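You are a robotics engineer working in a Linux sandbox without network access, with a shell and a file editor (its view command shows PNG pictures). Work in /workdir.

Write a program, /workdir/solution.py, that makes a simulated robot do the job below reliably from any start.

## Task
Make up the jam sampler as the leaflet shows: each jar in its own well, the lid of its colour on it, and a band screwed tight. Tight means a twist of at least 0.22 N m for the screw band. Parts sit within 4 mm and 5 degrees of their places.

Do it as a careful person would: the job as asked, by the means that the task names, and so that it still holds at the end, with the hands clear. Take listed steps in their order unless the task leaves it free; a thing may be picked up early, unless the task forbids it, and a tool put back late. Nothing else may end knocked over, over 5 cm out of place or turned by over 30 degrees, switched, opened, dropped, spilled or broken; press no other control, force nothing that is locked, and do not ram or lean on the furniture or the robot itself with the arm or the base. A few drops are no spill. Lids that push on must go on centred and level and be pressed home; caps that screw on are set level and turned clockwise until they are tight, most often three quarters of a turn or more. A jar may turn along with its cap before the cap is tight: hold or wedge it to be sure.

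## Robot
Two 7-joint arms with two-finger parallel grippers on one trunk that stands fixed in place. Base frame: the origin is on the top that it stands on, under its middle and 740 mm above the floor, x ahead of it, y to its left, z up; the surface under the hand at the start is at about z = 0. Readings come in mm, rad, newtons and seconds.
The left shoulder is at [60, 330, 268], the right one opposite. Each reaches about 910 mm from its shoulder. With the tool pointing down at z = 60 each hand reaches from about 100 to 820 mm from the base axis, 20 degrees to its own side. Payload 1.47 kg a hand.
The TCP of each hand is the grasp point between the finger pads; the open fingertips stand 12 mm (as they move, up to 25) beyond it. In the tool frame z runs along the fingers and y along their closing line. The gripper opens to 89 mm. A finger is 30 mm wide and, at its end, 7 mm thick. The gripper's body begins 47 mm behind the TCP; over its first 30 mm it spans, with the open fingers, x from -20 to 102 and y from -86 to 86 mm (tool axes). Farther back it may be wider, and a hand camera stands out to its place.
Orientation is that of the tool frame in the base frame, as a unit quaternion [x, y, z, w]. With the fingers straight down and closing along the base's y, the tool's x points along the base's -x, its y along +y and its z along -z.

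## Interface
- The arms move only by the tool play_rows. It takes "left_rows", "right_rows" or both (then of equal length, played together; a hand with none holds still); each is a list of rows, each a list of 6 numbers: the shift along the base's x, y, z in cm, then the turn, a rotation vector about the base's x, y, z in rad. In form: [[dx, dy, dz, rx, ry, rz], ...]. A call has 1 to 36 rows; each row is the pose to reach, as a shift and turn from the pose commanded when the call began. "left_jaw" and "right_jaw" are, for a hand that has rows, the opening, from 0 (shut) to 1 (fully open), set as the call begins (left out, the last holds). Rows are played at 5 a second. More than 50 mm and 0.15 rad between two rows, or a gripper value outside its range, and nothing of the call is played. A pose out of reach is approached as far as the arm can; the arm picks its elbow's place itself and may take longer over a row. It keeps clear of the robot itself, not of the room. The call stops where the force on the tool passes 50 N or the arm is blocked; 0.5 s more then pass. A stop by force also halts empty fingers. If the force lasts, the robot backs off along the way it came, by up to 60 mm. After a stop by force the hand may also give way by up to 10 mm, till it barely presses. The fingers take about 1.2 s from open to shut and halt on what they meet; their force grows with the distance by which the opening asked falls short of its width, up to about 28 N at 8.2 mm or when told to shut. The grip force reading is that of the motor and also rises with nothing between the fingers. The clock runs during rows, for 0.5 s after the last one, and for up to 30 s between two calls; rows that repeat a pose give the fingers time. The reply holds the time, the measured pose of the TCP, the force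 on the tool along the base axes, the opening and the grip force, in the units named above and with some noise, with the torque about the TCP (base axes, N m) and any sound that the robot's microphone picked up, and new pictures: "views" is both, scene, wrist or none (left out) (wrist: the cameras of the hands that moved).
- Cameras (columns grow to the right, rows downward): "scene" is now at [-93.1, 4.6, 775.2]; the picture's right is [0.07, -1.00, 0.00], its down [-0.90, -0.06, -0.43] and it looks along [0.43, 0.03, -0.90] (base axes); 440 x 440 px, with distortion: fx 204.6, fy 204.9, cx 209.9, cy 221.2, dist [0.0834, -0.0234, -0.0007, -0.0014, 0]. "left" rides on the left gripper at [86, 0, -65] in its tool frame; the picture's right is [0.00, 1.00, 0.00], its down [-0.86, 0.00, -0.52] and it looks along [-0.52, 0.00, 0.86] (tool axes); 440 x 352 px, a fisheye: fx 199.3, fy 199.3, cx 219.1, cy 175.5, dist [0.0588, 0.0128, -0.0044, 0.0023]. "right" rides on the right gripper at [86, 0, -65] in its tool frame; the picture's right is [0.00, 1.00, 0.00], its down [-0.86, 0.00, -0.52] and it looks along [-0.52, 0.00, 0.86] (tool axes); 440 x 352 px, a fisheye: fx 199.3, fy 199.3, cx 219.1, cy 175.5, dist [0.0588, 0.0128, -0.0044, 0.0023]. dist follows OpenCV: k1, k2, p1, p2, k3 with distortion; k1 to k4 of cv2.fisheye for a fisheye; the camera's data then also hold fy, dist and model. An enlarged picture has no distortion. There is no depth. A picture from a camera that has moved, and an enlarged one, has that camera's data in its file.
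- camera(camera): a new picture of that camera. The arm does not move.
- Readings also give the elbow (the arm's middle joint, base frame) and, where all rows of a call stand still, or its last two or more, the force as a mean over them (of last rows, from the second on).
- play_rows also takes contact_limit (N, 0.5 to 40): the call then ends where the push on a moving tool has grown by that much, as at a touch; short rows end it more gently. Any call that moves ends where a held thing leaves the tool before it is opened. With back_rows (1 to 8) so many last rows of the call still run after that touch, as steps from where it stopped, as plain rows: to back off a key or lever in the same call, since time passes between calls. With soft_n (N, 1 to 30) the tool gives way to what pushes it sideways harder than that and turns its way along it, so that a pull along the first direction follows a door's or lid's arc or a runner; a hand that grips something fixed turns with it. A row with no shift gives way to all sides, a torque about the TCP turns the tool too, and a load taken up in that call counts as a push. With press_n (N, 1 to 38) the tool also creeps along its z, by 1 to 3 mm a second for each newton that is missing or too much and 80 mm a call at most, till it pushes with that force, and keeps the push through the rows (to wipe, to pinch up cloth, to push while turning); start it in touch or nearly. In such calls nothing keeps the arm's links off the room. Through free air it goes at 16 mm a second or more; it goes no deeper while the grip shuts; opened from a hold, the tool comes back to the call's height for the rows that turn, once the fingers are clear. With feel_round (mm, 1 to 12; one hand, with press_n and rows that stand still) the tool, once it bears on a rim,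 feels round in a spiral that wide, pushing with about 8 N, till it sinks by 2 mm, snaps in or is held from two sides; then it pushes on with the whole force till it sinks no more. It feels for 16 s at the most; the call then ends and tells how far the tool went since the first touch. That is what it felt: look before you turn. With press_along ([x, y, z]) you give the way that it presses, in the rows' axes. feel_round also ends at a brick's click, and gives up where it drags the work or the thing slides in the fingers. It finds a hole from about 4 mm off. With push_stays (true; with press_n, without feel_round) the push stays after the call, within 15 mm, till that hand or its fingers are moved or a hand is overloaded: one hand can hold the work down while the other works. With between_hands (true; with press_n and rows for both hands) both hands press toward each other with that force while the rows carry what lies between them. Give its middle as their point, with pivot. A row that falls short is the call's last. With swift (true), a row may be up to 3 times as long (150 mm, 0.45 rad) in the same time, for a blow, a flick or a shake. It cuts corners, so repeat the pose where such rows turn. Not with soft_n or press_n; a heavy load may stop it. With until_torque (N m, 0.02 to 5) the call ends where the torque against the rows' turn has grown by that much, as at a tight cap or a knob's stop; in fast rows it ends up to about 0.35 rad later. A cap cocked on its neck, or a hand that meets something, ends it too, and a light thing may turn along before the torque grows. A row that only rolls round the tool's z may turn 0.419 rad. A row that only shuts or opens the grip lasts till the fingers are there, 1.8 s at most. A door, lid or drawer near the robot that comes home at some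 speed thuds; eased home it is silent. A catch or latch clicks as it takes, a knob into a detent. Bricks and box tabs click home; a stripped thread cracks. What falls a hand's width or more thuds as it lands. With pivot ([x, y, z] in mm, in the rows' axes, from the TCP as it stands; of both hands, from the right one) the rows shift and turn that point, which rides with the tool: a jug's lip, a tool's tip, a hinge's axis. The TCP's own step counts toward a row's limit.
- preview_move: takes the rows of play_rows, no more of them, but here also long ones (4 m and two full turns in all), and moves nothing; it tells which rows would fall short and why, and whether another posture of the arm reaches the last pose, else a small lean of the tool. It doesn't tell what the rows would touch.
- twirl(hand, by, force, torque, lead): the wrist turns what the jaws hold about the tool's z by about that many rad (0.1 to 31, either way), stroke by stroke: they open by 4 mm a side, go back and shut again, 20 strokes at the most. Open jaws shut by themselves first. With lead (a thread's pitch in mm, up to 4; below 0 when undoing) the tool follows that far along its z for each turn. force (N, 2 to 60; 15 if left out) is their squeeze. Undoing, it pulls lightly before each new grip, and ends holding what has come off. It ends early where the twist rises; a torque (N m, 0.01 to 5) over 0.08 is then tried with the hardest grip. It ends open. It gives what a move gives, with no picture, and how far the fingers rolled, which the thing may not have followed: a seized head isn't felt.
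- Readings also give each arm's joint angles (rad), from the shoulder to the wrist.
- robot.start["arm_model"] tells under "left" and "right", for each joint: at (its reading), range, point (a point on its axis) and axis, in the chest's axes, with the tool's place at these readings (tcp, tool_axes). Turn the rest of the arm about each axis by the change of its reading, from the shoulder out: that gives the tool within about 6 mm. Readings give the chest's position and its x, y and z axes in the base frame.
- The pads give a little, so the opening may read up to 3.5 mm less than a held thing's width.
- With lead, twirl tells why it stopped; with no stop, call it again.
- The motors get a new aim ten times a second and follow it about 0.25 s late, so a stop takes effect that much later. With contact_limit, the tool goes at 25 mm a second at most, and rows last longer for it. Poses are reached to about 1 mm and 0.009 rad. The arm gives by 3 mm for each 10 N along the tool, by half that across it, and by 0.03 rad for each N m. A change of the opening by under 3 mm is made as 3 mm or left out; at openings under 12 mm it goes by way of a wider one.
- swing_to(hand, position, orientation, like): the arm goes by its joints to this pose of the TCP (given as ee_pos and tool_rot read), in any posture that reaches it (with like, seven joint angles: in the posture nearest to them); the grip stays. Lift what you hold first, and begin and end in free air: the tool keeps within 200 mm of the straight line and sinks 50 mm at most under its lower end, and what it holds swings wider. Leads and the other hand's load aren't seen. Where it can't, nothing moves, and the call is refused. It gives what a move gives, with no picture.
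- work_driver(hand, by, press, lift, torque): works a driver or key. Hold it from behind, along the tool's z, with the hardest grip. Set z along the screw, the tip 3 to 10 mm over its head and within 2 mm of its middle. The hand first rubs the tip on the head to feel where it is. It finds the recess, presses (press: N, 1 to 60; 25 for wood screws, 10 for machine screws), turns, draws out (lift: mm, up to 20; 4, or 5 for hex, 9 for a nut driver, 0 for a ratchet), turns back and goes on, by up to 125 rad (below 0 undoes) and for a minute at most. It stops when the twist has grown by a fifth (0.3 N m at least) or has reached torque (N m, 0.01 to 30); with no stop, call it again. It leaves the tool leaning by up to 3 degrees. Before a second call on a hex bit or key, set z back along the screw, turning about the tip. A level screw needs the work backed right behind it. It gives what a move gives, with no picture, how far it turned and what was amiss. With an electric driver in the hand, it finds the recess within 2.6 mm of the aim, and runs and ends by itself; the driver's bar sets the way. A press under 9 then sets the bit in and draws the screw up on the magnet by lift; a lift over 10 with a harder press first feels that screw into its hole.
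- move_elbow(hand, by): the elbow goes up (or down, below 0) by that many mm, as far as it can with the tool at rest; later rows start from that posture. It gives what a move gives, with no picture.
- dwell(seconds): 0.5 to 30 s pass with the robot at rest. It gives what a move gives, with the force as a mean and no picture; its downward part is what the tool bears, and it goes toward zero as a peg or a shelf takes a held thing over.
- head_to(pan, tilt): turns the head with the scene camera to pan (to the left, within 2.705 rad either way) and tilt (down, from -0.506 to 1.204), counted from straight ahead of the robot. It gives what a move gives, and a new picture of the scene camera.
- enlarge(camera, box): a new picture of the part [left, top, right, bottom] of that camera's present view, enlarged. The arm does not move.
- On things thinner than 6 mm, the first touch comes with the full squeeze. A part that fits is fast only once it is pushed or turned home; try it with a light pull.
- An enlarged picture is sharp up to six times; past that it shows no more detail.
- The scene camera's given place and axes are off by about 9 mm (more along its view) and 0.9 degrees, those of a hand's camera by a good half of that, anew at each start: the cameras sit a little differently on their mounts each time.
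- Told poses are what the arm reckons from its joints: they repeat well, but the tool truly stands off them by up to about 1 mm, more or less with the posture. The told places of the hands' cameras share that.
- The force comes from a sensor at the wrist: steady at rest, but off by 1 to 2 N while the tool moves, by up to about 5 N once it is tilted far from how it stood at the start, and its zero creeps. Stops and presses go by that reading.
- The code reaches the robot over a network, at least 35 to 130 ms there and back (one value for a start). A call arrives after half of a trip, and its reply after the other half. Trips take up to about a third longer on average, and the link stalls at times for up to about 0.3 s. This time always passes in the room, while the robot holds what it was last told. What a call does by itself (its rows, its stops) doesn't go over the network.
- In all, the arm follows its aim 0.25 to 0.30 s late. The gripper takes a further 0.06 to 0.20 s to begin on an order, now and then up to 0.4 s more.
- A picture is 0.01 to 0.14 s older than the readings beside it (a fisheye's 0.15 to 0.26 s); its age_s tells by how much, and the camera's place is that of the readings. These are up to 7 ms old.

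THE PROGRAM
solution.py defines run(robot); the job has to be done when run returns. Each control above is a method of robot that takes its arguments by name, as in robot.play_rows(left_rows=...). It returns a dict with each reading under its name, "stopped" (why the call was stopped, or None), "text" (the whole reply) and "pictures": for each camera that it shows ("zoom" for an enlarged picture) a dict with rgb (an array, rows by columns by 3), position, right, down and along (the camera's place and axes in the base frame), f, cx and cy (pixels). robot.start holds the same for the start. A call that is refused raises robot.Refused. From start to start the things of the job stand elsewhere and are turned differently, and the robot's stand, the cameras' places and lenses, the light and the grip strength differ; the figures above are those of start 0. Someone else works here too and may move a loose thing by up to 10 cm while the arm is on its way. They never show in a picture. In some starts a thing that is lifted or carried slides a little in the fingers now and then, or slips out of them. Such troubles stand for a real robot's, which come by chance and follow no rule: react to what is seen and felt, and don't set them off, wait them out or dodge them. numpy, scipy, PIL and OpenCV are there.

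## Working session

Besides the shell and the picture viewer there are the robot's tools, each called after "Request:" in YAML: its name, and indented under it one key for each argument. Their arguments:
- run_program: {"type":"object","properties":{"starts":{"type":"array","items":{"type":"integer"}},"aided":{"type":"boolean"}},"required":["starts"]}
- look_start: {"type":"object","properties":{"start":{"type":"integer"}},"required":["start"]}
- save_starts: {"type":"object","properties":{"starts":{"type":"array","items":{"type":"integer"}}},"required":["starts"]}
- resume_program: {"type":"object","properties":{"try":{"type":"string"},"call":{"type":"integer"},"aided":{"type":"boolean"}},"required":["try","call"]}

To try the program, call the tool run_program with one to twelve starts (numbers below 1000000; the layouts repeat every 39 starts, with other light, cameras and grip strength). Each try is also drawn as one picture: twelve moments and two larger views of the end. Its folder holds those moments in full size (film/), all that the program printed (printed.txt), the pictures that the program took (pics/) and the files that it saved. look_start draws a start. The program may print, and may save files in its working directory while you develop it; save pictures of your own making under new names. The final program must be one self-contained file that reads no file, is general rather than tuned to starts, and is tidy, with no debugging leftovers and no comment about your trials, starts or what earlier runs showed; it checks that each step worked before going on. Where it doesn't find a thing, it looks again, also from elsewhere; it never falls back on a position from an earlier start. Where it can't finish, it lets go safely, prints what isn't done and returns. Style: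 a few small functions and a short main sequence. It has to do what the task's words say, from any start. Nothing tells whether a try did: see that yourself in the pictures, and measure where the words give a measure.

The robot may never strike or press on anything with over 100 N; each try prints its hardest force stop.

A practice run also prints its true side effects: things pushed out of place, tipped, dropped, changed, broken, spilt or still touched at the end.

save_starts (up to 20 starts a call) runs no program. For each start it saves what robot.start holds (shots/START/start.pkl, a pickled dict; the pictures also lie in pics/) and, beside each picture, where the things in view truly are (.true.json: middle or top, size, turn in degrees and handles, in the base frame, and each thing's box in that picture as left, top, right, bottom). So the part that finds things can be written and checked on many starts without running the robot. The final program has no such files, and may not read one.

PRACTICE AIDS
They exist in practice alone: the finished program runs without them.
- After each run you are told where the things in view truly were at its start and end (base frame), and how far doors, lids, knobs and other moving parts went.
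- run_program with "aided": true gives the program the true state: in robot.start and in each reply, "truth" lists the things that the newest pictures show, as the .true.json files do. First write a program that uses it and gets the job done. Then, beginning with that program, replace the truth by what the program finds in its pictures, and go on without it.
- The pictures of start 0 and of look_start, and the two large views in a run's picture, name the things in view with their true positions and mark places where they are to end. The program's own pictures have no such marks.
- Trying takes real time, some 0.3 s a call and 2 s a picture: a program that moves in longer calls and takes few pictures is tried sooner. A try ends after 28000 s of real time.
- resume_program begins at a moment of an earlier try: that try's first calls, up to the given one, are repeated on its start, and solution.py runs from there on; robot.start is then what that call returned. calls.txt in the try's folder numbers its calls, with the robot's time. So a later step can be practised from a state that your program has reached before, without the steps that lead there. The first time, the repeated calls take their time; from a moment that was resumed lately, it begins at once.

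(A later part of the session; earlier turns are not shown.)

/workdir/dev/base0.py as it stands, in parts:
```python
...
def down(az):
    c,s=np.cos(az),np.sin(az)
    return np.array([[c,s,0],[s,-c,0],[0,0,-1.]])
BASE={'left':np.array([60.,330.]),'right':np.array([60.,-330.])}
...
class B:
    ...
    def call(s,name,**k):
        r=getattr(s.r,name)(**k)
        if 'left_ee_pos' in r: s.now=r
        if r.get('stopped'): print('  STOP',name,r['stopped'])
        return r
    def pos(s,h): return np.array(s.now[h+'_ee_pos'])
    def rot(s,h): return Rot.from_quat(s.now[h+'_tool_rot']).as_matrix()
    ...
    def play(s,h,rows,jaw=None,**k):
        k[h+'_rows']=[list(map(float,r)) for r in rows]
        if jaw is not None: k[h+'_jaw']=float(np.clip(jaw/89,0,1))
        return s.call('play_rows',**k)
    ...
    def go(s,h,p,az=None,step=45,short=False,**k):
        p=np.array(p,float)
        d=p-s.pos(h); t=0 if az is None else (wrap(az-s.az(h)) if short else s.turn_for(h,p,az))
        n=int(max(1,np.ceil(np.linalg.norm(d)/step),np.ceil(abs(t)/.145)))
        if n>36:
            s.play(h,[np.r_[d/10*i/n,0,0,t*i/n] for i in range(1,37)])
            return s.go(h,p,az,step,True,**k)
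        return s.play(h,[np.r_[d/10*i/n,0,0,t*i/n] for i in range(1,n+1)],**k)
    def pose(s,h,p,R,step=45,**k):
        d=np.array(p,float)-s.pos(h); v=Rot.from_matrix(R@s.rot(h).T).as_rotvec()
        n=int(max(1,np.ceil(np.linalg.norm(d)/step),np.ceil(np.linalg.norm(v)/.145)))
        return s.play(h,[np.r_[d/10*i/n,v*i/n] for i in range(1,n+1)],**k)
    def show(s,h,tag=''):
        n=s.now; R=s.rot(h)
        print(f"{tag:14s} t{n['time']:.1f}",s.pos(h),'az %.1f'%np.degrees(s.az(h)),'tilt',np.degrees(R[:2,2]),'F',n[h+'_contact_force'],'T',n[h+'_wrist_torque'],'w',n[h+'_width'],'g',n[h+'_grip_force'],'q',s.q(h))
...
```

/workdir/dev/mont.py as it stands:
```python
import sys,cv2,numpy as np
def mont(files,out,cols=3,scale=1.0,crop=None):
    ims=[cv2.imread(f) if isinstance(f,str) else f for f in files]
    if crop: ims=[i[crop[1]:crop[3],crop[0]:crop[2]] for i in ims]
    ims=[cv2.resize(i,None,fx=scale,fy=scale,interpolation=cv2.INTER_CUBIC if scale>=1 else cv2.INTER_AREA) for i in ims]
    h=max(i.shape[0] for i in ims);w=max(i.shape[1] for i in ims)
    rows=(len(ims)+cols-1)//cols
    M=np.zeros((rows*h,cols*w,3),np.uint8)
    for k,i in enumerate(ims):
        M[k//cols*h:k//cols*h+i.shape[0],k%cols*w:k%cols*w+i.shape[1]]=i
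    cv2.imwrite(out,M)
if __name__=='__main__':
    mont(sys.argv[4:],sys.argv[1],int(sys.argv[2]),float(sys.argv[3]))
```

```bash
cd /workdir; head -28 runs/009_start0/printed.txt | sed "s/(14.0, -90.0), //"
```

```text
back [338.   27.1 111.4] az 158 [0.5, 0.0, 0.1] [-0.01, 0.08, -0.01] 44.4 [(47.0, -70.0), (82.0, 177.0), (80.0, 85.0)] []
  STOP play_rows stopped in row 3 (right hand): the force on the tool changed by as much as was asked; the commanded pose now lies on the row's line, as far along as the tool got
touch [337.9  28.2 109.9] az 158 [0.2, -0.3, 1.1] [0.04, 0.04, 0.0] 44.4 [(47.0, -70.0), (82.0, 177.0), (80.0, 85.0)] []
turn 5 [337.9  28.4 109.7] az 149 [1.4, -1.6, 4.2] [-0.03, 0.13, 0.03] 44.4 [(47.0, -70.0), (82.0, 177.0), (79.0, 77.0)] []
turn 5 [337.9  28.3 109.6] az 141 [0.3, 0.6, 4.1] [-0.01, 0.15, 0.01] 44.4 [(47.0, -70.0), (82.0, 176.0), (79.0, 70.0)] []
turn 10 [338.8  28.7 109.3] az 132 [-0.5, -1.9, 10.2] [-0.11, 0.21, 0.01] 44.4 [(47.0, -70.0), (82.0, 176.0), (79.0, 62.0)] []
turn 10 [338.9  28.6 109.2] az 124 [-0.6, -1.8, 10.3] [-0.07, 0.26, 0.03] 44.4 [(47.0, -70.0), (82.0, 176.0), (79.0, 53.0)] []
turn 20 [339.5  28.8 108.6] az 115 [-1.2, -4.6, 18.6] [-0.2, 0.32, 0.01] 45.5 [(47.0, -70.0), (82.0, 176.0), (79.0, 45.0)] []
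turn 20 [340.4  29.6 108.8] az 106 [-1.3, -3.7, 20.4] [-0.2, 0.27, -0.03] 42.2 [(47.0, -70.0), (82.0, 176.0), (79.0, 37.0)] []
turn 30 [343.2  31.3 104.1] az 98 [3.1, -2.2, 19.9] [0.0, -0.06, 0.01] 53.3 [(47.0, -70.0), (82.0, 176.0), (79.0, 30.0)] []
turn 30 [343.4  31.3 104. ] az 89 [1.4, -4.4, 23.6] [-0.1, 0.13, 0.01] 48.5 [(47.0, -71.0), (82.0, 169.0), (79.0, 18.0)] []
  STOP play_rows stopped in row 4 (right hand): the held thing left the tool; the commanded pose is now the measured one
turn 37 [342.   33.4  94.6] az 84 [-0.2, -1.4, 5.4] [0.03, 0.08, 0.0] 48.5 [(47.0, -71.0), (82.0, 174.0), (79.0, 19.0)] []
turn 37 [343.   35.2  77.8] az 76 [-0.9, -1.0, 10.3] [0.01, 0.08, 0.01] 67.0 [(47.0, -70.0), (82.0, 170.0), (79.0, 15.0)] []
turn 37 [346.8  35.5  61.5] az 67 [-1.7, -8.9, 29.4] [-0.09, 0.11, 0.04] 77.0 [(47.0, -70.0), (82.0, 169.0), (79.0, 6.0)] []
turn 37 [348.2  35.   61.4] az 59 [-2.6, -14.0, 36.8] [0.13, 0.25, 0.16] 77.3 [(47.0, -70.0), (82.0, 169.0), (79.0, -2.0)] []
turn 37 [347.9  35.7  59.6] az 50 [-1.8, -10.7, 33.0] [0.17, 0.2, 0.22] 81.8 [(47.0, -71.0), (82.0, 169.0), (79.0, -7.0)] []
turn 37 [348.   37.   58.3] az 42 [-1.7, -9.1, 34.5] [0.14, 0.23, 0.25] 85.5 [(47.0, -72.0), (82.0, 167.0), (78.0, -11.0)] []
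turn 37 [348.   37.7  57. ] az 33 [-1.7, -7.4, 34.2] [0.1, 0.22, 0.26] 89.2 [(47.0, -75.0), (82.0, 164.0), (78.0, -15.0)] []
turn 37 [348.4  38.2  55.7] az 25 [-2.2, -7.8, 36.8] [0.06, 0.22, 0.41] 91.8 [(47.0, -79.0), (82.0, 160.0), (78.0, -20.0)] []
turn 30 [348.4  38.   55.6] az 17 [-0.1, -6.8, 30.7] [0.1, 0.23, 0.44] 91.8 [(47.0, -79.0), (82.0, 159.0), (78.0, -21.0)] []
turn 30 [349.9  37.9  55.3] az 8 [4.3, -2.7, 26.4] [-0.34, 0.18, 0.22] 90.3 [(47.0, -80.0), (82.0, 159.0), (78.0, -21.0)] []
turn 30 [352.3  38.9  55.4] az -1 [8.5, -2.5, 28.7] [-0.41, 0.29, 0.33] 90.3 [(47.0, -80.0), (82.0, 159.0), (78.0, -21.0)] []
turn 20 [351.3  38.1  55.6] az -10 [8.6, -0.6, 21.4] [-0.31, 0.34, 0.27] 89.9 [(47.0, -80.0), (82.0, 158.0), (78.0, -22.0)] []
turn 20 [351.1  37.7  55.9] az -18 [8.6, -1.8, 21.8] [-0.3, 0.39, 0.24] 88.8 [(47.0, -81.0), (82.0, 158.0), (78.0, -22.0)] []
turn 20 [351.1  36.9  55.9] az -27 [9.4, -1.3, 19.8] [-0.34, 0.52, 0.29] 88.1 [(47.0, -81.0), (82.0, 157.0), (78.0, -23.0)] []
undo [351.9  38.1  54.1] az -27 [4.5, -6.8, 36.0] [-0.65, 0.56, 0.04] 90.7 [(47.0, -81.0), (82.0, 157.0), (78.0, -23.0)] []
undo [351.7  38.2  54. ] az -26 [2.4, -5.9, 37.7] [-0.74, 0.51, -0.07] 90.7 [(47.0, -81.0), (82.0, 157.0), (78.0, -23.0)] []
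```

```bash
cd /workdir
cat dev/base0.py > solution.py; cat >> solution.py <<'E'
def run(robot):
    b=B(robot); h='left'
    T=robot.start['truth']
    def free(t): return min(np.hypot(t['centre'][0]-u['centre'][0],t['centre'][1]-u['centre'][1]) for u in T if u is not t and ('jar' in u['name'] or 'caddy' in u['name']))
    c=max([t for t in T if 'band' in t['name'] and 200<np.linalg.norm(t['centre'][:2]-BASE[h])<620 and t['centre'][0]<470],key=free)['centre']
    az=np.arctan2(c[1]-330,c[0]-60)
    az=max([az+a for a in np.arange(-1.6,1.7,0.4)],key=lambda a:min(np.hypot(c[0]+90*np.cos(a)-u['centre'][0],c[1]+90*np.sin(a)-u['centre'][1])-(150 if 'leaf' in u['name'] else 0) for u in T if 'jar' in u['name'] or 'leaf' in u['name']))
    b.go(h,(c[0],c[1],200),az,jaw=70); b.pose(h,(c[0],c[1],32),down(az)); b.pose(h,(c[0],c[1],32),down(az))
    b.play(h,[[0]*6],jaw=0); b.call('dwell',seconds=0.5); b.show(h,'shut')
    out=[]
    for i in range(13):
        b.play(h,[[0,0,-0.1,0,0,0]]*3); out.append((round(b.pos(h)[2],1),*b.now[h+'_contact_force']))
        if b.pos(h)[2]<24: break
    print(' | '.join(' '.join(map(str,o)) for o in out))
    b.play(h,[[0,0,0.3,0,0,0]]);b.play(h,[[0]*6],jaw=70); b.go(h,(c[0],c[1],100))
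E
```

```text
(no output)
```

Request:
run_program:
  starts: [1,2,3,20]
  aided: true

```text
start 1: the program ran to its end; ended at 32 s after 21 calls; force stops 0; side effects: none; picture: runs/010_start1/film.png
truly, at the start (base frame, mm): jam caddy middle [268.0, -140.0, 14.0], turned -97.0 degrees; strawberry jam jar middle [419.0, 98.0, 35.0], turned 65.0 degrees; red flat lid middle [319.0, -474.0, 22.0], turned -180.0 degrees; grape jam jar middle [459.0, 234.0, 35.0], turned -17.0 degrees; purple flat lid middle [231.0, -386.0, 22.0], turned -180.0 degrees; peach jam jar middle [423.0, -85.0, 35.0], turned -118.0 degrees; orange flat lid middle [319.0, -386.0, 22.0], turned -180.0 degrees; mint jam jar middle [188.0, 96.0, 35.0], turned 85.0 degrees; green flat lid middle [231.0, -474.0, 22.0], turned -180.0 degrees; screw band middle [432.0, -438.0, 7.0], turned 51.0 degrees; screw band middle [413.0, -223.0, 7.0], turned -111.0 degrees; screw band middle [325.0, 265.0, 7.0], turned -106.0 degrees; screw band middle [165.0, 201.0, 7.0], turned 162.0 degrees; sampler leaflet middle [647.0, -38.0, 133.0], turned -98.0 degrees; red and cream tile middle [330.0, -602.0, 10.0], turned -85.0 degrees; lid rest middle [275.0, -430.0, 10.0], turned -90.0 degrees
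truly, at the end (base frame, mm): jam caddy middle [268.0, -140.0, 14.0], turned -97.0 degrees; strawberry jam jar middle [419.0, 98.0, 35.0], turned 65.0 degrees; red flat lid middle [319.0, -474.0, 22.0], turned -180.0 degrees; grape jam jar middle [459.0, 234.0, 35.0], turned -17.0 degrees; purple flat lid middle [231.0, -386.0, 22.0], turned -180.0 degrees; peach jam jar middle [423.0, -85.0, 35.0], turned -118.0 degrees; orange flat lid middle [319.0, -386.0, 22.0], turned -180.0 degrees; mint jam jar middle [188.0, 96.0, 35.0], turned 85.0 degrees; green flat lid middle [231.0, -474.0, 22.0], turned -180.0 degrees; screw band middle [432.0, -438.0, 7.0], turned 51.0 degrees; screw band middle [413.0, -223.0, 7.0], turned -111.0 degrees; screw band middle [325.0, 265.0, 7.0], turned -107.0 degrees; screw band middle [165.0, 201.0, 7.0], turned 162.0 degrees; red and cream tile middle [330.0, -602.0, 10.0], turned -85.0 degrees; lid rest middle [275.0, -430.0, 10.0], turned -90.0 degrees; green and cream tile middle [410.0, -682.0, 10.0], turned 89.0 degrees
shut           t12.4 [325.5 264.8  32.2] az 77.8 tilt [0. 0.] F [0.1, 0.1, 0.1] T [-0.01, 0.0, -0.01] w 56.1 g 26.9 q [-0.25 -0.22  0.58  2.94  0.3   0.41  1.39]
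32.2 0.4 0.0 1.8 | 32.2 0.1 -0.1 4.5 | 32.1 -1.9 0.4 9.0 | 32.1 -3.7 0.0 12.0 | 31.9 -4.9 0.6 15.0 | 30.8 -4.9 0.7 15.4 | 30.8 -4.8 0.8 15.4 | 29.5 -5.0 0.3 15.5 | 27.9 -4.6 0.1 15.2 | 26.9 -4.8 0.4 15.5 | 25.7 -4.5 1.2 15.3 | 25.2 -4.4 1.2 15.4 | 23.8 -4.0 1.1 15.7

start 2: the program ran to its end; ended at 32 s after 21 calls; force stops 0; side effects: none; picture: runs/010_start2/film.png
truly, at the start (base frame, mm): jam caddy middle [318.0, -70.0, 14.0], turned -90.0 degrees; strawberry jam jar middle [445.0, -34.0, 35.0], turned 158.0 degrees; red flat lid middle [359.0, -414.0, 22.0], turned -154.0 degrees; grape jam jar middle [132.0, -19.0, 35.0], turned 153.0 degrees; purple flat lid middle [241.0, -374.0, 22.0], turned -154.0 degrees; peach jam jar middle [584.0, 282.0, 35.0], turned -88.0 degrees; orange flat lid middle [320.0, -335.0, 22.0], turned -154.0 degrees; mint jam jar middle [432.0, 150.0, 35.0], turned 173.0 degrees; green flat lid middle [280.0, -453.0, 22.0], turned -154.0 degrees; screw band middle [567.0, -470.0, 7.0], turned 8.0 degrees; screw band middle [421.0, -125.0, 7.0], turned -171.0 degrees; screw band middle [303.0, 273.0, 7.0], turned 31.0 degrees; screw band middle [118.0, 218.0, 7.0], turned -29.0 degrees; red and cream tile middle [330.0, -552.0, 10.0], turned -85.0 degrees; lid rest middle [300.0, -394.0, 10.0], turned -64.0 degrees; green and cream tile middle [410.0, -632.0, 10.0], turned 89.0 degrees
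truly, at the end (base frame, mm): jam caddy middle [318.0, -70.0, 14.0], turned -90.0 degrees; strawberry jam jar middle [445.0, -34.0, 35.0], turned 158.0 degrees; red flat lid middle [359.0, -414.0, 22.0], turned -154.0 degrees; grape jam jar middle [132.0, -19.0, 35.0], turned 153.0 degrees; purple flat lid middle [241.0, -374.0, 22.0], turned -154.0 degrees; peach jam jar middle [584.0, 282.0, 35.0], turned -88.0 degrees; orange flat lid middle [320.0, -335.0, 22.0], turned -154.0 degrees; mint jam jar middle [432.0, 150.0, 35.0], turned 173.0 degrees; green flat lid middle [280.0, -453.0, 22.0], turned -154.0 degrees; screw band middle [567.0, -470.0, 7.0], turned 8.0 degrees; screw band middle [421.0, -125.0, 7.0], turned -171.0 degrees; screw band middle [249.0, 344.0, 7.0], turned 41.0 degrees; screw band middle [118.0, 218.0, 7.0], turned -29.0 degrees; red and cream tile middle [330.0, -552.0, 10.0], turned -85.0 degrees; lid rest middle [300.0, -394.0, 10.0], turned -64.0 degrees; green and cream tile middle [410.0, -632.0, 10.0], turned 89.0 degrees
shut           t12.2 [302.8 272.6  32. ] az 78.0 tilt [ 0.31 -0.2 ] F [0.2, -0.1, 0.1] T [0.02, 0.03, 0.0] w 0.0 g 19.6 q [-0.26 -0.33  0.64  3.01  0.48  0.43  1.27]
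30.8 -0.3 0.2 0.2 | 30.1 0.1 -0.1 0.4 | 28.9 -0.3 0.2 0.1 | 28.2 -0.2 0.0 0.1 | 26.9 -0.2 0.2 0.1 | 25.8 -0.3 0.2 0.2 | 24.7 0.0 0.1 0.3 | 24.2 0.1 -0.3 2.2 | 24.2 -0.7 -0.2 3.7 | 24.2 -1.7 0.3 7.4 | 24.2 -3.2 0.4 10.9 | 24.2 -4.7 0.5 14.4 | 24.2 -6.0 0.9 17.7

start 3: the program ran to its end; ended at 30 s after 20 calls; force stops 0; side effects: none; picture: runs/010_start3/film.png
truly, at the start (base frame, mm): jam caddy middle [195.0, -139.0, 14.0], turned 173.0 degrees; strawberry jam jar middle [362.0, 185.0, 35.0], turned -90.0 degrees; red flat lid middle [250.0, -493.0, 22.0], turned -169.0 degrees; grape jam jar middle [83.0, 215.0, 35.0], turned 118.0 degrees; purple flat lid middle [146.0, -424.0, 22.0], turned -169.0 degrees; peach jam jar middle [248.0, 25.0, 35.0], turned 70.0 degrees; orange flat lid middle [232.0, -407.0, 22.0], turned -169.0 degrees; mint jam jar middle [245.0, 177.0, 35.0], turned -164.0 degrees; green flat lid middle [164.0, -510.0, 22.0], turned -169.0 degrees; screw band middle [249.0, -313.0, 7.0], turned -5.0 degrees; screw band middle [370.0, -521.0, 7.0], turned 8.0 degrees; screw band middle [271.0, 353.0, 7.0], turned 143.0 degrees; screw band middle [455.0, 117.0, 7.0], turned -120.0 degrees; green and cream tile middle [200.0, -762.0, 10.0], turned -92.0 degrees; red and cream tile middle [200.0, -682.0, 10.0], turned -89.0 degrees; blue and yellow tile middle [200.0, -602.0, 10.0], turned -92.0 degrees
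truly, at the end (base frame, mm): jam caddy middle [195.0, -139.0, 14.0], turned 173.0 degrees; strawberry jam jar middle [362.0, 185.0, 35.0], turned -90.0 degrees; red flat lid middle [250.0, -493.0, 22.0], turned -169.0 degrees; grape jam jar middle [83.0, 215.0, 35.0], turned 118.0 degrees; purple flat lid middle [146.0, -424.0, 22.0], turned -169.0 degrees; peach jam jar middle [248.0, 25.0, 35.0], turned 70.0 degrees; orange flat lid middle [232.0, -407.0, 22.0], turned -169.0 degrees; mint jam jar middle [245.0, 177.0, 35.0], turned -164.0 degrees; green flat lid middle [164.0, -510.0, 22.0], turned -169.0 degrees; screw band middle [249.0, -313.0, 7.0], turned -5.0 degrees; screw band middle [370.0, -521.0, 7.0], turned 8.0 degrees; screw band middle [271.0, 353.0, 7.0], turned 143.0 degrees; screw band middle [455.0, 117.0, 7.0], turned -120.0 degrees; green and cream tile middle [200.0, -762.0, 10.0], turned -92.0 degrees; red and cream tile middle [200.0, -682.0, 10.0], turned -89.0 degrees; blue and yellow tile middle [200.0, -602.0, 10.0], turned -92.0 degrees
shut           t12.8 [271.6 353.8  31.3] az 98.1 tilt [ 0.57 -0.04] F [0.1, 0.1, 0.0] T [0.0, 0.0, 0.0] w 56.4 g 27.3 q [-0.4  -0.47  0.47  3.14  0.47  0.47  1.31]
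31.3 -1.0 -0.2 4.8 | 31.3 -2.9 -0.6 7.1 | 31.1 -2.4 -0.1 7.9 | 31.0 -1.7 -1.2 9.0 | 30.9 -3.3 -0.8 12.9 | 30.0 -3.5 -0.6 13.9 | 28.7 -3.5 -0.9 13.3 | 27.6 -3.5 -0.7 13.2 | 26.4 -3.3 -0.5 13.2 | 25.6 -3.2 -0.6 13.2 | 24.4 -2.8 2.3 13.0 | 23.7 -3.2 -0.8 13.1

start 20: the program ran to its end; ended at 30 s after 20 calls; force stops 0; side effects: none; picture: runs/010_start20/film.png
truly, at the start (base frame, mm): jam caddy middle [318.0, -120.0, 14.0], turned -90.0 degrees; strawberry jam jar middle [576.0, 143.0, 35.0], turned 42.0 degrees; red flat lid middle [337.0, -495.0, 22.0], turned 179.0 degrees; grape jam jar middle [95.0, 41.0, 35.0], turned 159.0 degrees; purple flat lid middle [250.0, -406.0, 22.0], turned 179.0 degrees; peach jam jar middle [464.0, 160.0, 35.0], turned 26.0 degrees; orange flat lid middle [338.0, -407.0, 22.0], turned 179.0 degrees; mint jam jar middle [216.0, 160.0, 35.0], turned 37.0 degrees; green flat lid middle [249.0, -494.0, 22.0], turned 179.0 degrees; screw band middle [437.0, -393.0, 7.0], turned -48.0 degrees; screw band middle [431.0, -281.0, 7.0], turned -119.0 degrees; screw band middle [219.0, -55.0, 7.0], turned 4.0 degrees; screw band middle [359.0, 279.0, 7.0], turned -95.0 degrees; sampler leaflet middle [632.0, -140.0, 133.0], turned -99.0 degrees; lid rest middle [294.0, -450.0, 10.0], turned -91.0 degrees; red and cream tile middle [330.0, -602.0, 10.0], turned -85.0 degrees
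truly, at the end (base frame, mm): jam caddy middle [318.0, -120.0, 14.0], turned -90.0 degrees; strawberry jam jar middle [576.0, 143.0, 35.0], turned 42.0 degrees; red flat lid middle [337.0, -495.0, 22.0], turned 179.0 degrees; grape jam jar middle [95.0, 41.0, 35.0], turned 159.0 degrees; purple flat lid middle [250.0, -406.0, 22.0], turned 179.0 degrees; peach jam jar middle [464.0, 160.0, 35.0], turned 26.0 degrees; orange flat lid middle [338.0, -407.0, 22.0], turned 179.0 degrees; mint jam jar middle [216.0, 160.0, 35.0], turned 37.0 degrees; green flat lid middle [249.0, -494.0, 22.0], turned 179.0 degrees; screw band middle [437.0, -393.0, 7.0], turned -48.0 degrees; screw band middle [431.0, -281.0, 7.0], turned -119.0 degrees; screw band middle [219.0, -55.0, 7.0], turned 4.0 degrees; screw band middle [359.0, 280.0, 7.0], turned -94.0 degrees; lid rest middle [294.0, -450.0, 10.0], turned -91.0 degrees; red and cream tile middle [330.0, -602.0, 10.0], turned -85.0 degrees; green and cream tile middle [410.0, -682.0, 10.0], turned 89.0 degrees
shut           t12.2 [359.3 279.   31.8] az 82.0 tilt [ 0.08 -0.09] F [0.0, -0.1, 0.4] T [0.0, -0.01, 0.0] w 56.5 g 27.0 q [-0.43 -0.12  0.64  2.84  0.18  0.4   1.47]
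31.8 -0.4 -0.4 2.9 | 31.7 0.5 -1.0 4.0 | 31.7 -2.6 -0.2 9.6 | 31.6 -3.7 0.0 12.3 | 30.8 -4.0 0.2 13.1 | 30.2 -4.2 0.0 13.8 | 29.3 -3.9 -0.1 13.5 | 27.7 -3.6 -0.1 12.8 | 26.8 -3.9 0.0 12.8 | 25.7 -3.9 0.2 12.9 | 24.4 -3.9 -0.1 13.1 | 23.5 -3.7 0.1 12.9
```

```bash
cd /workdir
cat >> dev/base0.py <<'E'
def lean(az,tilt):
    return down(az)@Rot.from_rotvec([0,-tilt,0]).as_matrix()
E
cat dev/base0.py > solution.py; cat >> solution.py <<'E'
def run(robot):
    b=B(robot); h='right'; o='left'
    b.call('dwell',seconds=0.5)
    def st(tag):
        n=b.now; r=robot.preview_move(left_rows=[[0]*6]) if 0 else robot.camera(camera=h)
        print(tag,b.pos(h),n[h+'_contact_force'],n[h+'_wrist_torque'],n[h+'_width'],'|',b.pos(o),n[o+'_contact_force'],[(*t['centre'][:2],t['yaw']) for t in r['truth'] if abs(t['centre'][0]-337)<20 and abs(t['centre'][1]-27)<20 and 'lid' not in t['name']],[k[:30] for k in n if k not in robot.start and 'left' not in k and 'right' not in k and 'chest' not in k and k not in ('time','head pan, tilt')])
    b.play(h,[[0]*6],jaw=66)
    b.play(h,[[0,0,0,0,0,0.14*k] for k in range(1,20)])
    b.play(h,[[0]*6],jaw=0); st('shut')
    b.play(h,[[0,0,0,0,0,-0.14*k] for k in range(1,20)],press_n=7,until_torque=0.07); st('seat'); print(np.degrees(b.az(h)))
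    b.play(h,[[0]*6],jaw=68); b.go(h,(337.5,27.5,130))
    C=np.array([337.5,27.5,0]); az=np.radians(-60)
    def at(z,R,L): return C+[0,0,z]-R@[15,0,L]
    R1=lean(az,np.radians(40)); print(R1)
    b.pose(h,at(95,R1,22.5),R1); b.pose(h,at(70,R1,22.5),R1); b.play(h,[[0]*6],jaw=0); st('grip')
    R2=lean(az+np.pi,np.radians(45))
    b.pose(o,at(100,R2,25)-R2[:,2]*80,R2,jaw=0)
    for t in (45,40,35,30,25,20):
        R=lean(az+np.pi,np.radians(t)); d=at(85,R,25)-b.pos(o); v=Rot.from_matrix(R@b.rot(o).T).as_rotvec()
        print(t,robot.preview_move(left_rows=[[*(d/10),*v]])['text'][:120])
    b.pose(o,at(92,R2,25),R2); st('near')
    b.go(o,b.pos(o)-[0,0,12],step=2,contact_limit=3); st('touch')
    robot.enlarge(camera=h,box=[130,120,310,300]); robot.enlarge(camera='scene',box=[130,90,290,250])
    b.play(o,[[0]*6]*8,press_n=35,press_along=[0,0,-1],push_stays=True); st('press')
    robot.enlarge(camera=h,box=[130,120,310,300]); robot.enlarge(camera=o,box=[130,120,310,300])
    for i in range(10):
        b.play(h,[[0,0,0,0,0,-0.025]]*3,pivot=[float(v) for v in C+[0,0,78]-b.pos(h)]); st('turn')
    robot.enlarge(camera=h,box=[130,120,310,300])
    for i in range(7):
        b.play(h,[[0,0,0,0,0,0.02]]*3,pivot=[float(v) for v in C+[0,0,78]-b.pos(h)]); st('undo')
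E
```

```text
(no output)
```

Request:
resume_program:
  try: "007_start0"
  call: 90
  aided: true

```text
start 0: the program ran to its end; ended at 140 s after 65 calls; force stops 0; side effects: js band0 is still touched; js lid2 is still touched; picture: runs/011_start0/film.png
truly, at the start (base frame, mm): jam caddy middle [323.0, 70.0, 14.0], turned -90.0 degrees; strawberry jam jar middle [190.0, 74.0, 35.0], turned -139.0 degrees; red flat lid middle [337.0, -301.0, 22.0], turned 177.0 degrees; grape jam jar middle [545.0, 327.0, 35.0], turned 86.0 degrees; purple flat lid middle [253.0, -209.0, 22.0], turned 177.0 degrees; peach jam jar middle [443.0, 117.0, 35.0], turned -64.0 degrees; orange flat lid middle [341.0, -214.0, 22.0], turned 177.0 degrees; mint jam jar middle [145.0, 180.0, 35.0], turned 72.0 degrees; green flat lid middle [249.0, -297.0, 22.0], turned 177.0 degrees; screw band middle [425.0, 25.0, 7.0], turned -177.0 degrees; screw band middle [66.0, -187.0, 7.0], turned 38.0 degrees; screw band middle [33.0, 172.0, 7.0], turned -26.0 degrees; screw band middle [223.0, 313.0, 7.0], turned -120.0 degrees; sampler leaflet middle [631.0, 49.0, 133.0], turned -97.0 degrees; lid rest middle [295.0, -255.0, 10.0], turned -93.0 degrees
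truly, at the end (base frame, mm): jam caddy middle [323.0, 70.0, 14.0], turned -90.0 degrees; strawberry jam jar middle [190.0, 74.0, 35.0], turned -139.0 degrees; red flat lid middle [337.0, -301.0, 22.0], turned 177.0 degrees; grape jam jar middle [545.0, 327.0, 35.0], turned 86.0 degrees; purple flat lid middle [253.0, -209.0, 22.0], turned 177.0 degrees; peach jam jar middle [339.0, 25.0, 47.0], turned -76.0 degrees; orange flat lid middle [339.0, 25.0, 82.0], turned 171.0 degrees; mint jam jar middle [145.0, 180.0, 35.0], turned 72.0 degrees; green flat lid middle [249.0, -297.0, 22.0], turned 177.0 degrees; screw band middle [339.0, 25.0, 78.0], turned -10.0 degrees; screw band middle [66.0, -187.0, 7.0], turned 38.0 degrees; screw band middle [33.0, 172.0, 7.0], turned -26.0 degrees; screw band middle [223.0, 313.0, 7.0], turned -120.0 degrees; sampler leaflet middle [631.0, 49.0, 133.0], turned -97.0 degrees; lid rest middle [295.0, -255.0, 10.0], turned -93.0 degrees
 (338.0, 26.0, -8.0)] []
turn [339.1  24.7  95.8] [2.7, -2.0, -0.4] [0.08, 0.03, 0.16] 55.5 | [337.   31.3 111.3] [-8.2, 6.1, 35.4] [(338.0, 26.0, -72.0), (339.0, 26.0, -9.0)] []
turn [338.9  24.6  95.8] [2.8, -0.2, -0.5] [0.05, 0.08, 0.2] 55.5 | [336.9  31.1 111.3] [-8.5, 5.6, 35.2] [(338.0, 26.0, -72.0), (338.0, 26.0, -9.0)] []
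turn [339.   24.8  95.8] [1.4, 0.1, -0.3] [0.12, -0.16, 0.23] 55.1 | [337.1  31.  111.3] [-7.8, 5.4, 34.7] [(339.0, 26.0, -73.0), (339.0, 26.0, -10.0)] []
turn [338.5  24.8  95.8] [3.0, 1.3, -0.5] [0.09, 0.01, 0.27] 55.1 | [336.7  30.8 111.4] [-7.9, 5.1, 34.5] [(339.0, 26.0, -74.0), (339.0, 26.0, -11.0)] []
turn [338.8  24.8  95.8] [1.5, -0.2, -0.4] [0.18, -0.14, 0.2] 55.1 | [337.   30.7 111.4] [-7.0, 4.5, 34.0] [(339.0, 26.0, -75.0), (339.0, 26.0, -12.0)] []
turn [338.7  24.7  95.8] [3.0, 0.7, -0.4] [0.14, -0.03, 0.19] 55.1 | [336.9  30.5 111.4] [-7.4, 4.3, 33.8] [(339.0, 26.0, -76.0), (339.0, 26.0, -13.0)] []
turn [338.8  24.6  95.8] [3.0, 0.9, -0.5] [0.13, -0.16, 0.2] 55.1 | [337.   30.3 111.4] [-6.6, 3.8, 33.3] [(339.0, 26.0, -78.0), (339.0, 26.0, -15.0)] []
turn [338.8  24.4  95.8] [2.8, 0.6, -0.3] [0.09, -0.02, 0.17] 55.1 | [337.3  30.  111.5] [-6.3, 3.2, 32.9] [(339.0, 26.0, -79.0), (339.0, 25.0, -16.0)] []
turn [338.5  24.6  95.7] [3.3, 1.2, -0.5] [0.14, 0.02, 0.33] 55.1 | [337.2  29.9 111.5] [-6.5, 3.1, 33.1] [(339.0, 25.0, -80.0), (339.0, 25.0, -17.0)] []
undo [338.6  24.3  95.7] [3.1, 0.4, -0.4] [0.17, 0.1, -0.16] 55.1 | [337.3  29.6 111.4] [-6.6, 3.2, 35.1] [(339.0, 25.0, -80.0), (339.0, 25.0, -17.0)] []
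undo [338.6  24.2  95.7] [2.1, 0.8, -0.5] [0.13, 0.07, -0.29] 55.1 | [337.3  29.3 111.3] [-6.8, 3.3, 35.6] [(339.0, 25.0, -79.0), (339.0, 25.0, -16.0)] []
undo [338.6  24.2  95.7] [2.1, 0.6, -0.5] [0.13, 0.05, -0.34] 55.1 | [337.3  29.3 111.3] [-7.0, 3.3, 35.7] [(339.0, 25.0, -78.0), (339.0, 25.0, -15.0)] []
undo [338.5  24.2  95.7] [2.4, 0.6, -0.4] [0.13, -0.02, -0.38] 55.1 | [337.2  29.4 111.3] [-7.4, 3.7, 36.1] [(339.0, 25.0, -77.0), (339.0, 25.0, -14.0)] []
undo [338.3  24.2  95.8] [2.8, 1.2, -0.4] [0.07, 0.07, -0.29] 55.1 | [337.1  29.4 111.3] [-7.2, 3.2, 35.3] [(338.0, 25.0, -76.0), (338.0, 25.0, -13.0)] []
undo [338.5  24.4  95.8] [-0.3, 0.1, -0.4] [0.09, 0.01, -0.3] 55.1 | [337.2  29.5 111.3] [-7.6, 4.2, 36.2] [(338.0, 25.0, -76.0), (338.0, 25.0, -12.0)] []
undo [338.6  24.4  95.8] [-0.6, -0.1, -0.4] [0.07, 0.05, -0.2] 55.1 | [337.3  29.5 111.3] [-7.0, 3.7, 35.9] [(339.0, 25.0, -76.0), (339.0, 25.0, -10.0)] []
```

```bash
cd /workdir; head -24 runs/011_start0/printed.txt; python3 dev/mont.py view/a.png 5 0.8 $(ls runs/011_start0/pics/*zoom.png)
```

```text
shut [337.   26.9  93.6] [0.5, 0.0, 0.4] [0.0, 0.1, 0.01] 56.2 | [381.3 399.4 199.7] [0.0, 0.0, -0.1] [(338.0, 28.0, -70.0), (338.0, 28.0, 85.0)] []
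  STOP play_rows stopped in row 14 (right hand): the torque grew by the amount asked; the commanded pose is now the measured one
seat [337.3  28.   92.2] [0.4, -1.1, 1.0] [-0.05, 0.07, -0.02] 56.2 | [381.3 399.4 199.7] [-0.2, 0.0, 0.2] [(338.0, 27.0, -71.0), (338.0, 27.0, -8.0)] []
-56.05061753374162
[[ 0.38 -0.87 -0.32]
 [-0.66 -0.5   0.56]
 [-0.64  0.   -0.77]]
grip [338.2  25.1  95.8] [-0.5, -0.1, 0.0] [0.07, 0.0, -0.04] 55.9 | [381.3 399.4 199.7] [-0.2, 0.1, 0.0] [(337.0, 27.0, -71.0), (337.0, 27.0, -8.0)] []
45 every row is in reach
40 every row is in reach
35 every row is in reach
30 every row is in reach
25 every row is in reach
20 every row is in reach
near [338.2  25.   95.8] [-0.5, -0.3, 0.1] [0.07, 0.0, -0.03] 55.9 | [333.6  33.1 119.5] [-1.0, -1.5, 0.3] [(337.0, 27.0, -71.0), (337.0, 27.0, -8.0)] []
  STOP play_rows stopped in row 6 (left hand): the force on the tool changed by as much as was asked; the commanded pose now lies on the row's line, as far along as the tool got
touch [338.2  25.   95.8] [-0.5, -0.4, -0.2] [0.09, 0.02, -0.02] 55.5 | [334.5  33.5 112.3] [-0.7, -1.4, 0.9] [(337.0, 27.0, -71.0), (337.0, 27.0, -8.0)] []
press [339.2  24.4  95.9] [1.2, -3.0, -0.3] [-0.03, 0.04, -0.06] 55.5 | [336.6  31.5 111.4] [-9.5, 6.6, 35.7] [(338.0, 27.0, -71.0), (338.0, 26.0, -8.0)] []
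turn [339.3  24.6  95.8] [2.2, -2.5, -0.5] [0.13, -0.05, -0.04] 55.5 | [336.9  31.5 111.3] [-9.1, 7.2, 35.8] [(338.0, 26.0, -72.0), (338.0, 26.0, -8.0)] []
turn [339.1  24.7  95.8] [2.7, -2.0, -0.4] [0.08, 0.03, 0.16] 55.5 | [337.   31.3 111.3] [-8.2, 6.1, 35.4] [(338.0, 26.0, -72.0), (339.0, 26.0, -9.0)] []
turn [338.9  24.6  95.8] [2.8, -0.2, -0.5] [0.05, 0.08, 0.2] 55.5 | [336.9  31.1 111.3] [-8.5, 5.6, 35.2] [(338.0, 26.0, -72.0), (338.0, 26.0, -9.0)] []
turn [339.   24.8  95.8] [1.4, 0.1, -0.3] [0.12, -0.16, 0.23] 55.1 | [337.1  31.  111.3] [-7.8, 5.4, 34.7] [(339.0, 26.0, -73.0), (339.0, 26.0, -10.0)] []
turn [338.5  24.8  95.8] [3.0, 1.3, -0.5] [0.09, 0.01, 0.27] 55.1 | [336.7  30.8 111.4] [-7.9, 5.1, 34.5] [(339.0, 26.0, -74.0), (339.0, 26.0, -11.0)] []
turn [338.8  24.8  95.8] [1.5, -0.2, -0.4] [0.18, -0.14, 0.2] 55.1 | [337.   30.7 111.4] [-7.0, 4.5, 34.0] [(339.0, 26.0, -75.0), (339.0, 26.0, -12.0)] []
```

View /workdir/view/a.png

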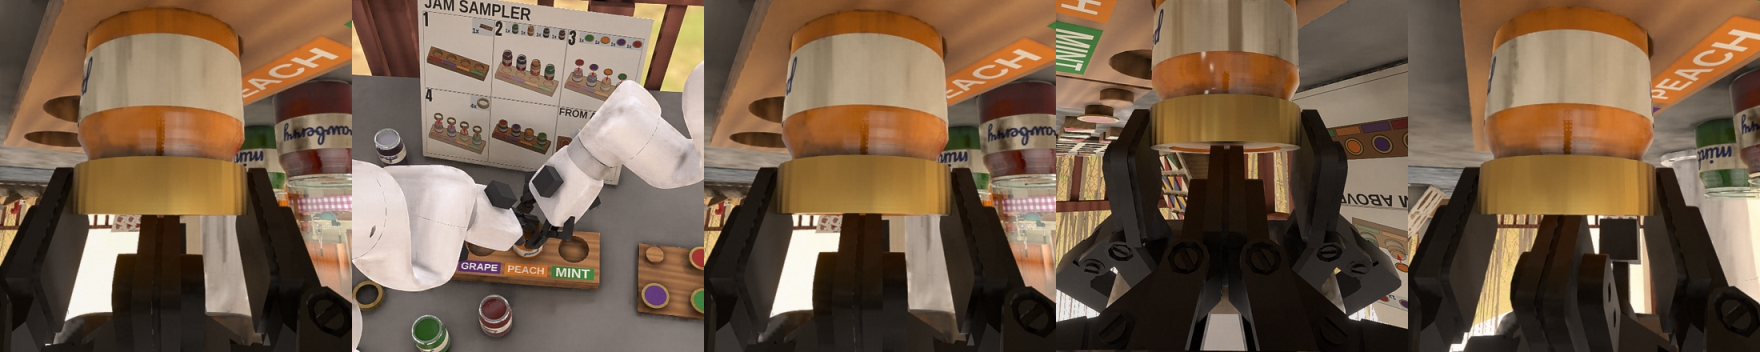

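```bash
cd /workdir
cat dev/base0.py > solution.py; cat >> solution.py <<'E'
def run(robot):
    b=B(robot); h='right'; o='left'
    b.call('dwell',seconds=0.5)
    def st(tag):
        n=b.now; r=robot.camera(camera=h)
        print(tag,b.pos(h),'%.1f'%np.degrees(b.az(h)),n[h+'_contact_force'],n[h+'_wrist_torque'][2],n[h+'_width'],'|',n[o+'_contact_force'],n[o+'_wrist_torque'][2],n[o+'_width'],[(*map(int,t['centre']),t['yaw']) for t in r['truth'] if abs(t['centre'][0]-337)<20 and abs(t['centre'][1]-27)<20 and 'lid' not in t['name']],[k[:30] for k in n if k not in robot.start and 'left' not in k and 'right' not in k and 'chest' not in k and k not in ('time','head pan, tilt')])
    b.play(h,[[0]*6],jaw=66)
    b.play(h,[[0,0,0,0,0,0.14*k] for k in range(1,20)])
    b.play(h,[[0]*6],jaw=0)
    b.play(h,[[0,0,0,0,0,-0.14*k] for k in range(1,20)],press_n=7,until_torque=0.07); st('seat')
    b.play(h,[[0]*6],jaw=68); b.go(h,(337.5,27.5,130))
    C=np.array([337.5,27.5,0]); az=np.radians(-15)
    def at(z,R,L): return C+[0,0,z]-R@[15,0,L]
    R1=lean(az,np.radians(42))
    b.pose(h,at(95,R1,22.5),R1); b.pose(h,at(73,R1,22.5),R1); b.play(h,[[0]*6],jaw=0); st('grip')
    R2=lean(az+np.pi,np.radians(44))
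    b.go(o,(260,230,220),-2.0)
    b.pose(o,at(110,R2,25)-R2[:,2]*80,R2,jaw=0); b.show(o)
    b.pose(o,at(92,R2,25),R2)
    b.go(o,b.pos(o)-[0,0,12],step=2,contact_limit=3)
    b.play(o,[[0]*6]*8,press_n=37,press_along=[0,0,-1],push_stays=True); st('press')
    piv=lambda:[float(v) for v in C+[0,0,78]-b.pos(h)]
    for T in (0.5,0.5):
        b.play(h,[[0,0,0,0,0,-0.04*k] for k in range(1,7)],pivot=piv(),until_torque=T); st('turn')
        b.play(h,[[0]*6],jaw=66); b.pose(h,at(73,R1,22.5),R1); b.play(h,[[0]*6],jaw=0); st('regrip')
    b.pose(o,at(100,R2,25)-R2[:,2]*70,R2); b.play(o,[[0]*6],jaw=70)
    P=at(32,R2,22.5)+14*np.array([-np.cos(az),-np.sin(az),0])
    b.pose(o,P-R2[:,2]*70,R2); b.pose(o,P-R2[:,2]*30,R2); st('near')
    b.pose(o,P,R2,step=4,contact_limit=5); st('in'); b.show(o); b.show(h)
    b.play(o,[[0]*6],jaw=0); st('hold')
    robot.enlarge(camera=h,box=[130,120,310,300]); robot.enlarge(camera=o,box=[130,120,310,300]); robot.camera(camera='scene')
    for i in range(14):
        b.play(h,[[0,0,0,0,0,-0.02]]*3,pivot=piv()); st('turn')
    robot.enlarge(camera=h,box=[130,120,310,300])
    b.play(o,[[0]*6],jaw=70)
    for i in range(8):
        b.play(h,[[0,0,0,0,0,0.024]],pivot=piv()); st('free')
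E
sed -i 's/^def run(robot):/def run(robot):\n    pass/' solution.py
```

```text
(no output)
```

```bash
cd /workdir; sed -i 's/az=np.radians(-15)/az=np.radians(15)/' solution.py
```

```text
(no output)
```

Request:
resume_program:
  try: "007_start0"
  call: 90
  aided: true

```text
start 0: the program ran to its end; ended at 170 s after 88 calls; force stops 0; side effects: js band0 is still touched; picture: runs/012_start0/film.png
truly, at the start (base frame, mm): jam caddy middle [323.0, 70.0, 14.0], turned -90.0 degrees; strawberry jam jar middle [190.0, 74.0, 35.0], turned -139.0 degrees; red flat lid middle [337.0, -301.0, 22.0], turned 177.0 degrees; grape jam jar middle [545.0, 327.0, 35.0], turned 86.0 degrees; purple flat lid middle [253.0, -209.0, 22.0], turned 177.0 degrees; peach jam jar middle [443.0, 117.0, 35.0], turned -64.0 degrees; orange flat lid middle [341.0, -214.0, 22.0], turned 177.0 degrees; mint jam jar middle [145.0, 180.0, 35.0], turned 72.0 degrees; green flat lid middle [249.0, -297.0, 22.0], turned 177.0 degrees; screw band middle [425.0, 25.0, 7.0], turned -177.0 degrees; screw band middle [66.0, -187.0, 7.0], turned 38.0 degrees; screw band middle [33.0, 172.0, 7.0], turned -26.0 degrees; screw band middle [223.0, 313.0, 7.0], turned -120.0 degrees; sampler leaflet middle [631.0, 49.0, 133.0], turned -97.0 degrees; lid rest middle [295.0, -255.0, 10.0], turned -93.0 degrees
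truly, at the end (base frame, mm): jam caddy middle [323.0, 71.0, 14.0], turned -90.0 degrees; strawberry jam jar middle [190.0, 74.0, 35.0], turned -139.0 degrees; red flat lid middle [337.0, -301.0, 22.0], turned 177.0 degrees; grape jam jar middle [545.0, 327.0, 35.0], turned 86.0 degrees; purple flat lid middle [253.0, -209.0, 22.0], turned 177.0 degrees; peach jam jar middle [336.0, 29.0, 47.0], turned -64.0 degrees; orange flat lid middle [336.0, 28.0, 82.0], turned -178.0 degrees; mint jam jar middle [145.0, 180.0, 35.0], turned 72.0 degrees; green flat lid middle [249.0, -297.0, 22.0], turned 177.0 degrees; screw band middle [336.0, 29.0, 79.0], turned -2.0 degrees; screw band middle [66.0, -187.0, 7.0], turned 38.0 degrees; screw band middle [33.0, 172.0, 7.0], turned -26.0 degrees; screw band middle [223.0, 313.0, 7.0], turned -120.0 degrees; sampler leaflet middle [631.0, 49.0, 133.0], turned -97.0 degrees; lid rest middle [295.0, -255.0, 10.0], turned -93.0 degrees
 [-1.7, 2.0, 1.8] -0.16 55.9 [(337, 28, 47, -73.0), (337, 28, 79, -11.0)] []
turn [339.9  28.7  99.8] 9.0 [2.6, -3.0, 0.3] 0.26 56.2 | [-1.6, 1.5, 1.5] -0.09 55.9 [(337, 28, 47, -73.0), (337, 28, 79, -11.0)] []
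turn [340.4  28.8  99.8] 7.8 [2.0, -3.2, 0.5] 0.22 56.2 | [-1.7, 1.4, 1.5] -0.09 55.9 [(337, 28, 47, -73.0), (337, 28, 79, -11.0)] []
turn [339.7  28.5  99.7] 6.8 [1.2, -3.1, 0.1] 0.12 55.9 | [-2.0, 1.5, 1.4] -0.02 55.9 [(337, 28, 47, -73.0), (337, 28, 79, -11.0)] []
turn [340.   28.6  99.7] 5.1 [1.3, -3.3, 0.3] 0.09 55.9 | [-2.1, 1.5, 1.2] 0.02 55.9 [(337, 28, 47, -73.0), (337, 28, 78, -11.0)] []
turn [340.2  28.5  99.6] 4.0 [1.4, -3.2, 0.5] 0.09 55.9 | [-1.9, 1.5, 1.1] 0.03 55.9 [(337, 28, 47, -73.0), (337, 28, 78, -11.0)] []
turn [340.4  28.4  99.6] 3.1 [1.1, -3.4, 0.7] 0.1 55.5 | [-1.8, 1.4, 1.2] 0.02 55.9 [(337, 28, 47, -73.0), (337, 28, 79, -11.0)] []
turn [340.6  28.2  99.6] 2.1 [2.7, -3.2, 0.1] 0.15 55.5 | [-1.9, 1.2, 0.9] 0.02 55.9 [(337, 28, 47, -73.0), (337, 28, 79, -11.0)] []
turn [340.6  28.2  99.6] 1.2 [3.1, -3.2, -0.5] 0.25 55.5 | [-2.3, 1.7, 1.5] -0.08 55.9 [(337, 28, 47, -73.0), (337, 28, 79, -11.0)] []
turn [341.   28.   99.6] 0.0 [3.0, -5.0, 0.2] 0.45 55.1 | [-2.3, 1.9, 1.3] -0.28 55.9 [(336, 28, 47, -74.0), (336, 28, 78, -12.0)] []
turn [340.9  28.   99.6] -0.8 [2.7, -5.4, 0.5] 0.5 55.1 | [-2.6, 2.2, 1.8] -0.29 55.9 [(336, 28, 47, -74.0), (336, 28, 79, -12.0)] []
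free [340.1  28.4  99.7] -0.8 [2.6, -2.0, -0.4] -0.06 55.1 | [-1.1, -1.4, 0.1] 0.09 70.3 [(336, 28, 47, -74.0), (336, 28, 79, -12.0)] []
free [340.1  28.5  99.7] 0.8 [3.1, -1.4, -0.1] -0.04 55.1 | [-1.1, -1.7, -0.1] 0.12 70.3 [(336, 28, 47, -72.0), (336, 28, 79, -11.0)] []
free [340.2  28.7  99.7] 2.4 [3.1, -1.7, -0.2] -0.03 55.1 | [-1.0, -1.6, 0.1] 0.12 70.3 [(336, 28, 47, -71.0), (336, 28, 79, -9.0)] []
free [340.6  28.8  99.6] 3.9 [3.3, -0.9, -0.3] -0.01 55.1 | [-1.2, -1.6, 0.1] 0.11 70.3 [(336, 28, 47, -69.0), (336, 28, 79, -8.0)] []
free [339.8  29.5  99.8] 4.7 [3.0, -2.4, -0.4] -0.06 55.1 | [-1.3, -1.6, -0.1] 0.11 70.3 [(335, 29, 47, -68.0), (335, 29, 79, -7.0)] []
free [339.8  29.5  99.8] 6.5 [1.6, -1.0, -0.3] -0.04 55.1 | [-1.2, -1.5, -0.1] 0.11 70.3 [(335, 29, 47, -66.0), (335, 29, 79, -5.0)] []
free [339.9  29.5  99.7] 7.8 [1.8, -0.5, -0.3] -0.05 55.1 | [-1.3, -1.5, 0.1] 0.11 70.3 [(335, 29, 47, -65.0), (335, 29, 79, -4.0)] []
free [340.2  29.5  99.7] 9.5 [2.2, -0.4, -0.3] -0.07 55.1 | [-1.4, -1.9, -0.1] 0.13 70.3 [(336, 29, 47, -64.0), (336, 29, 79, -2.0)] []
```

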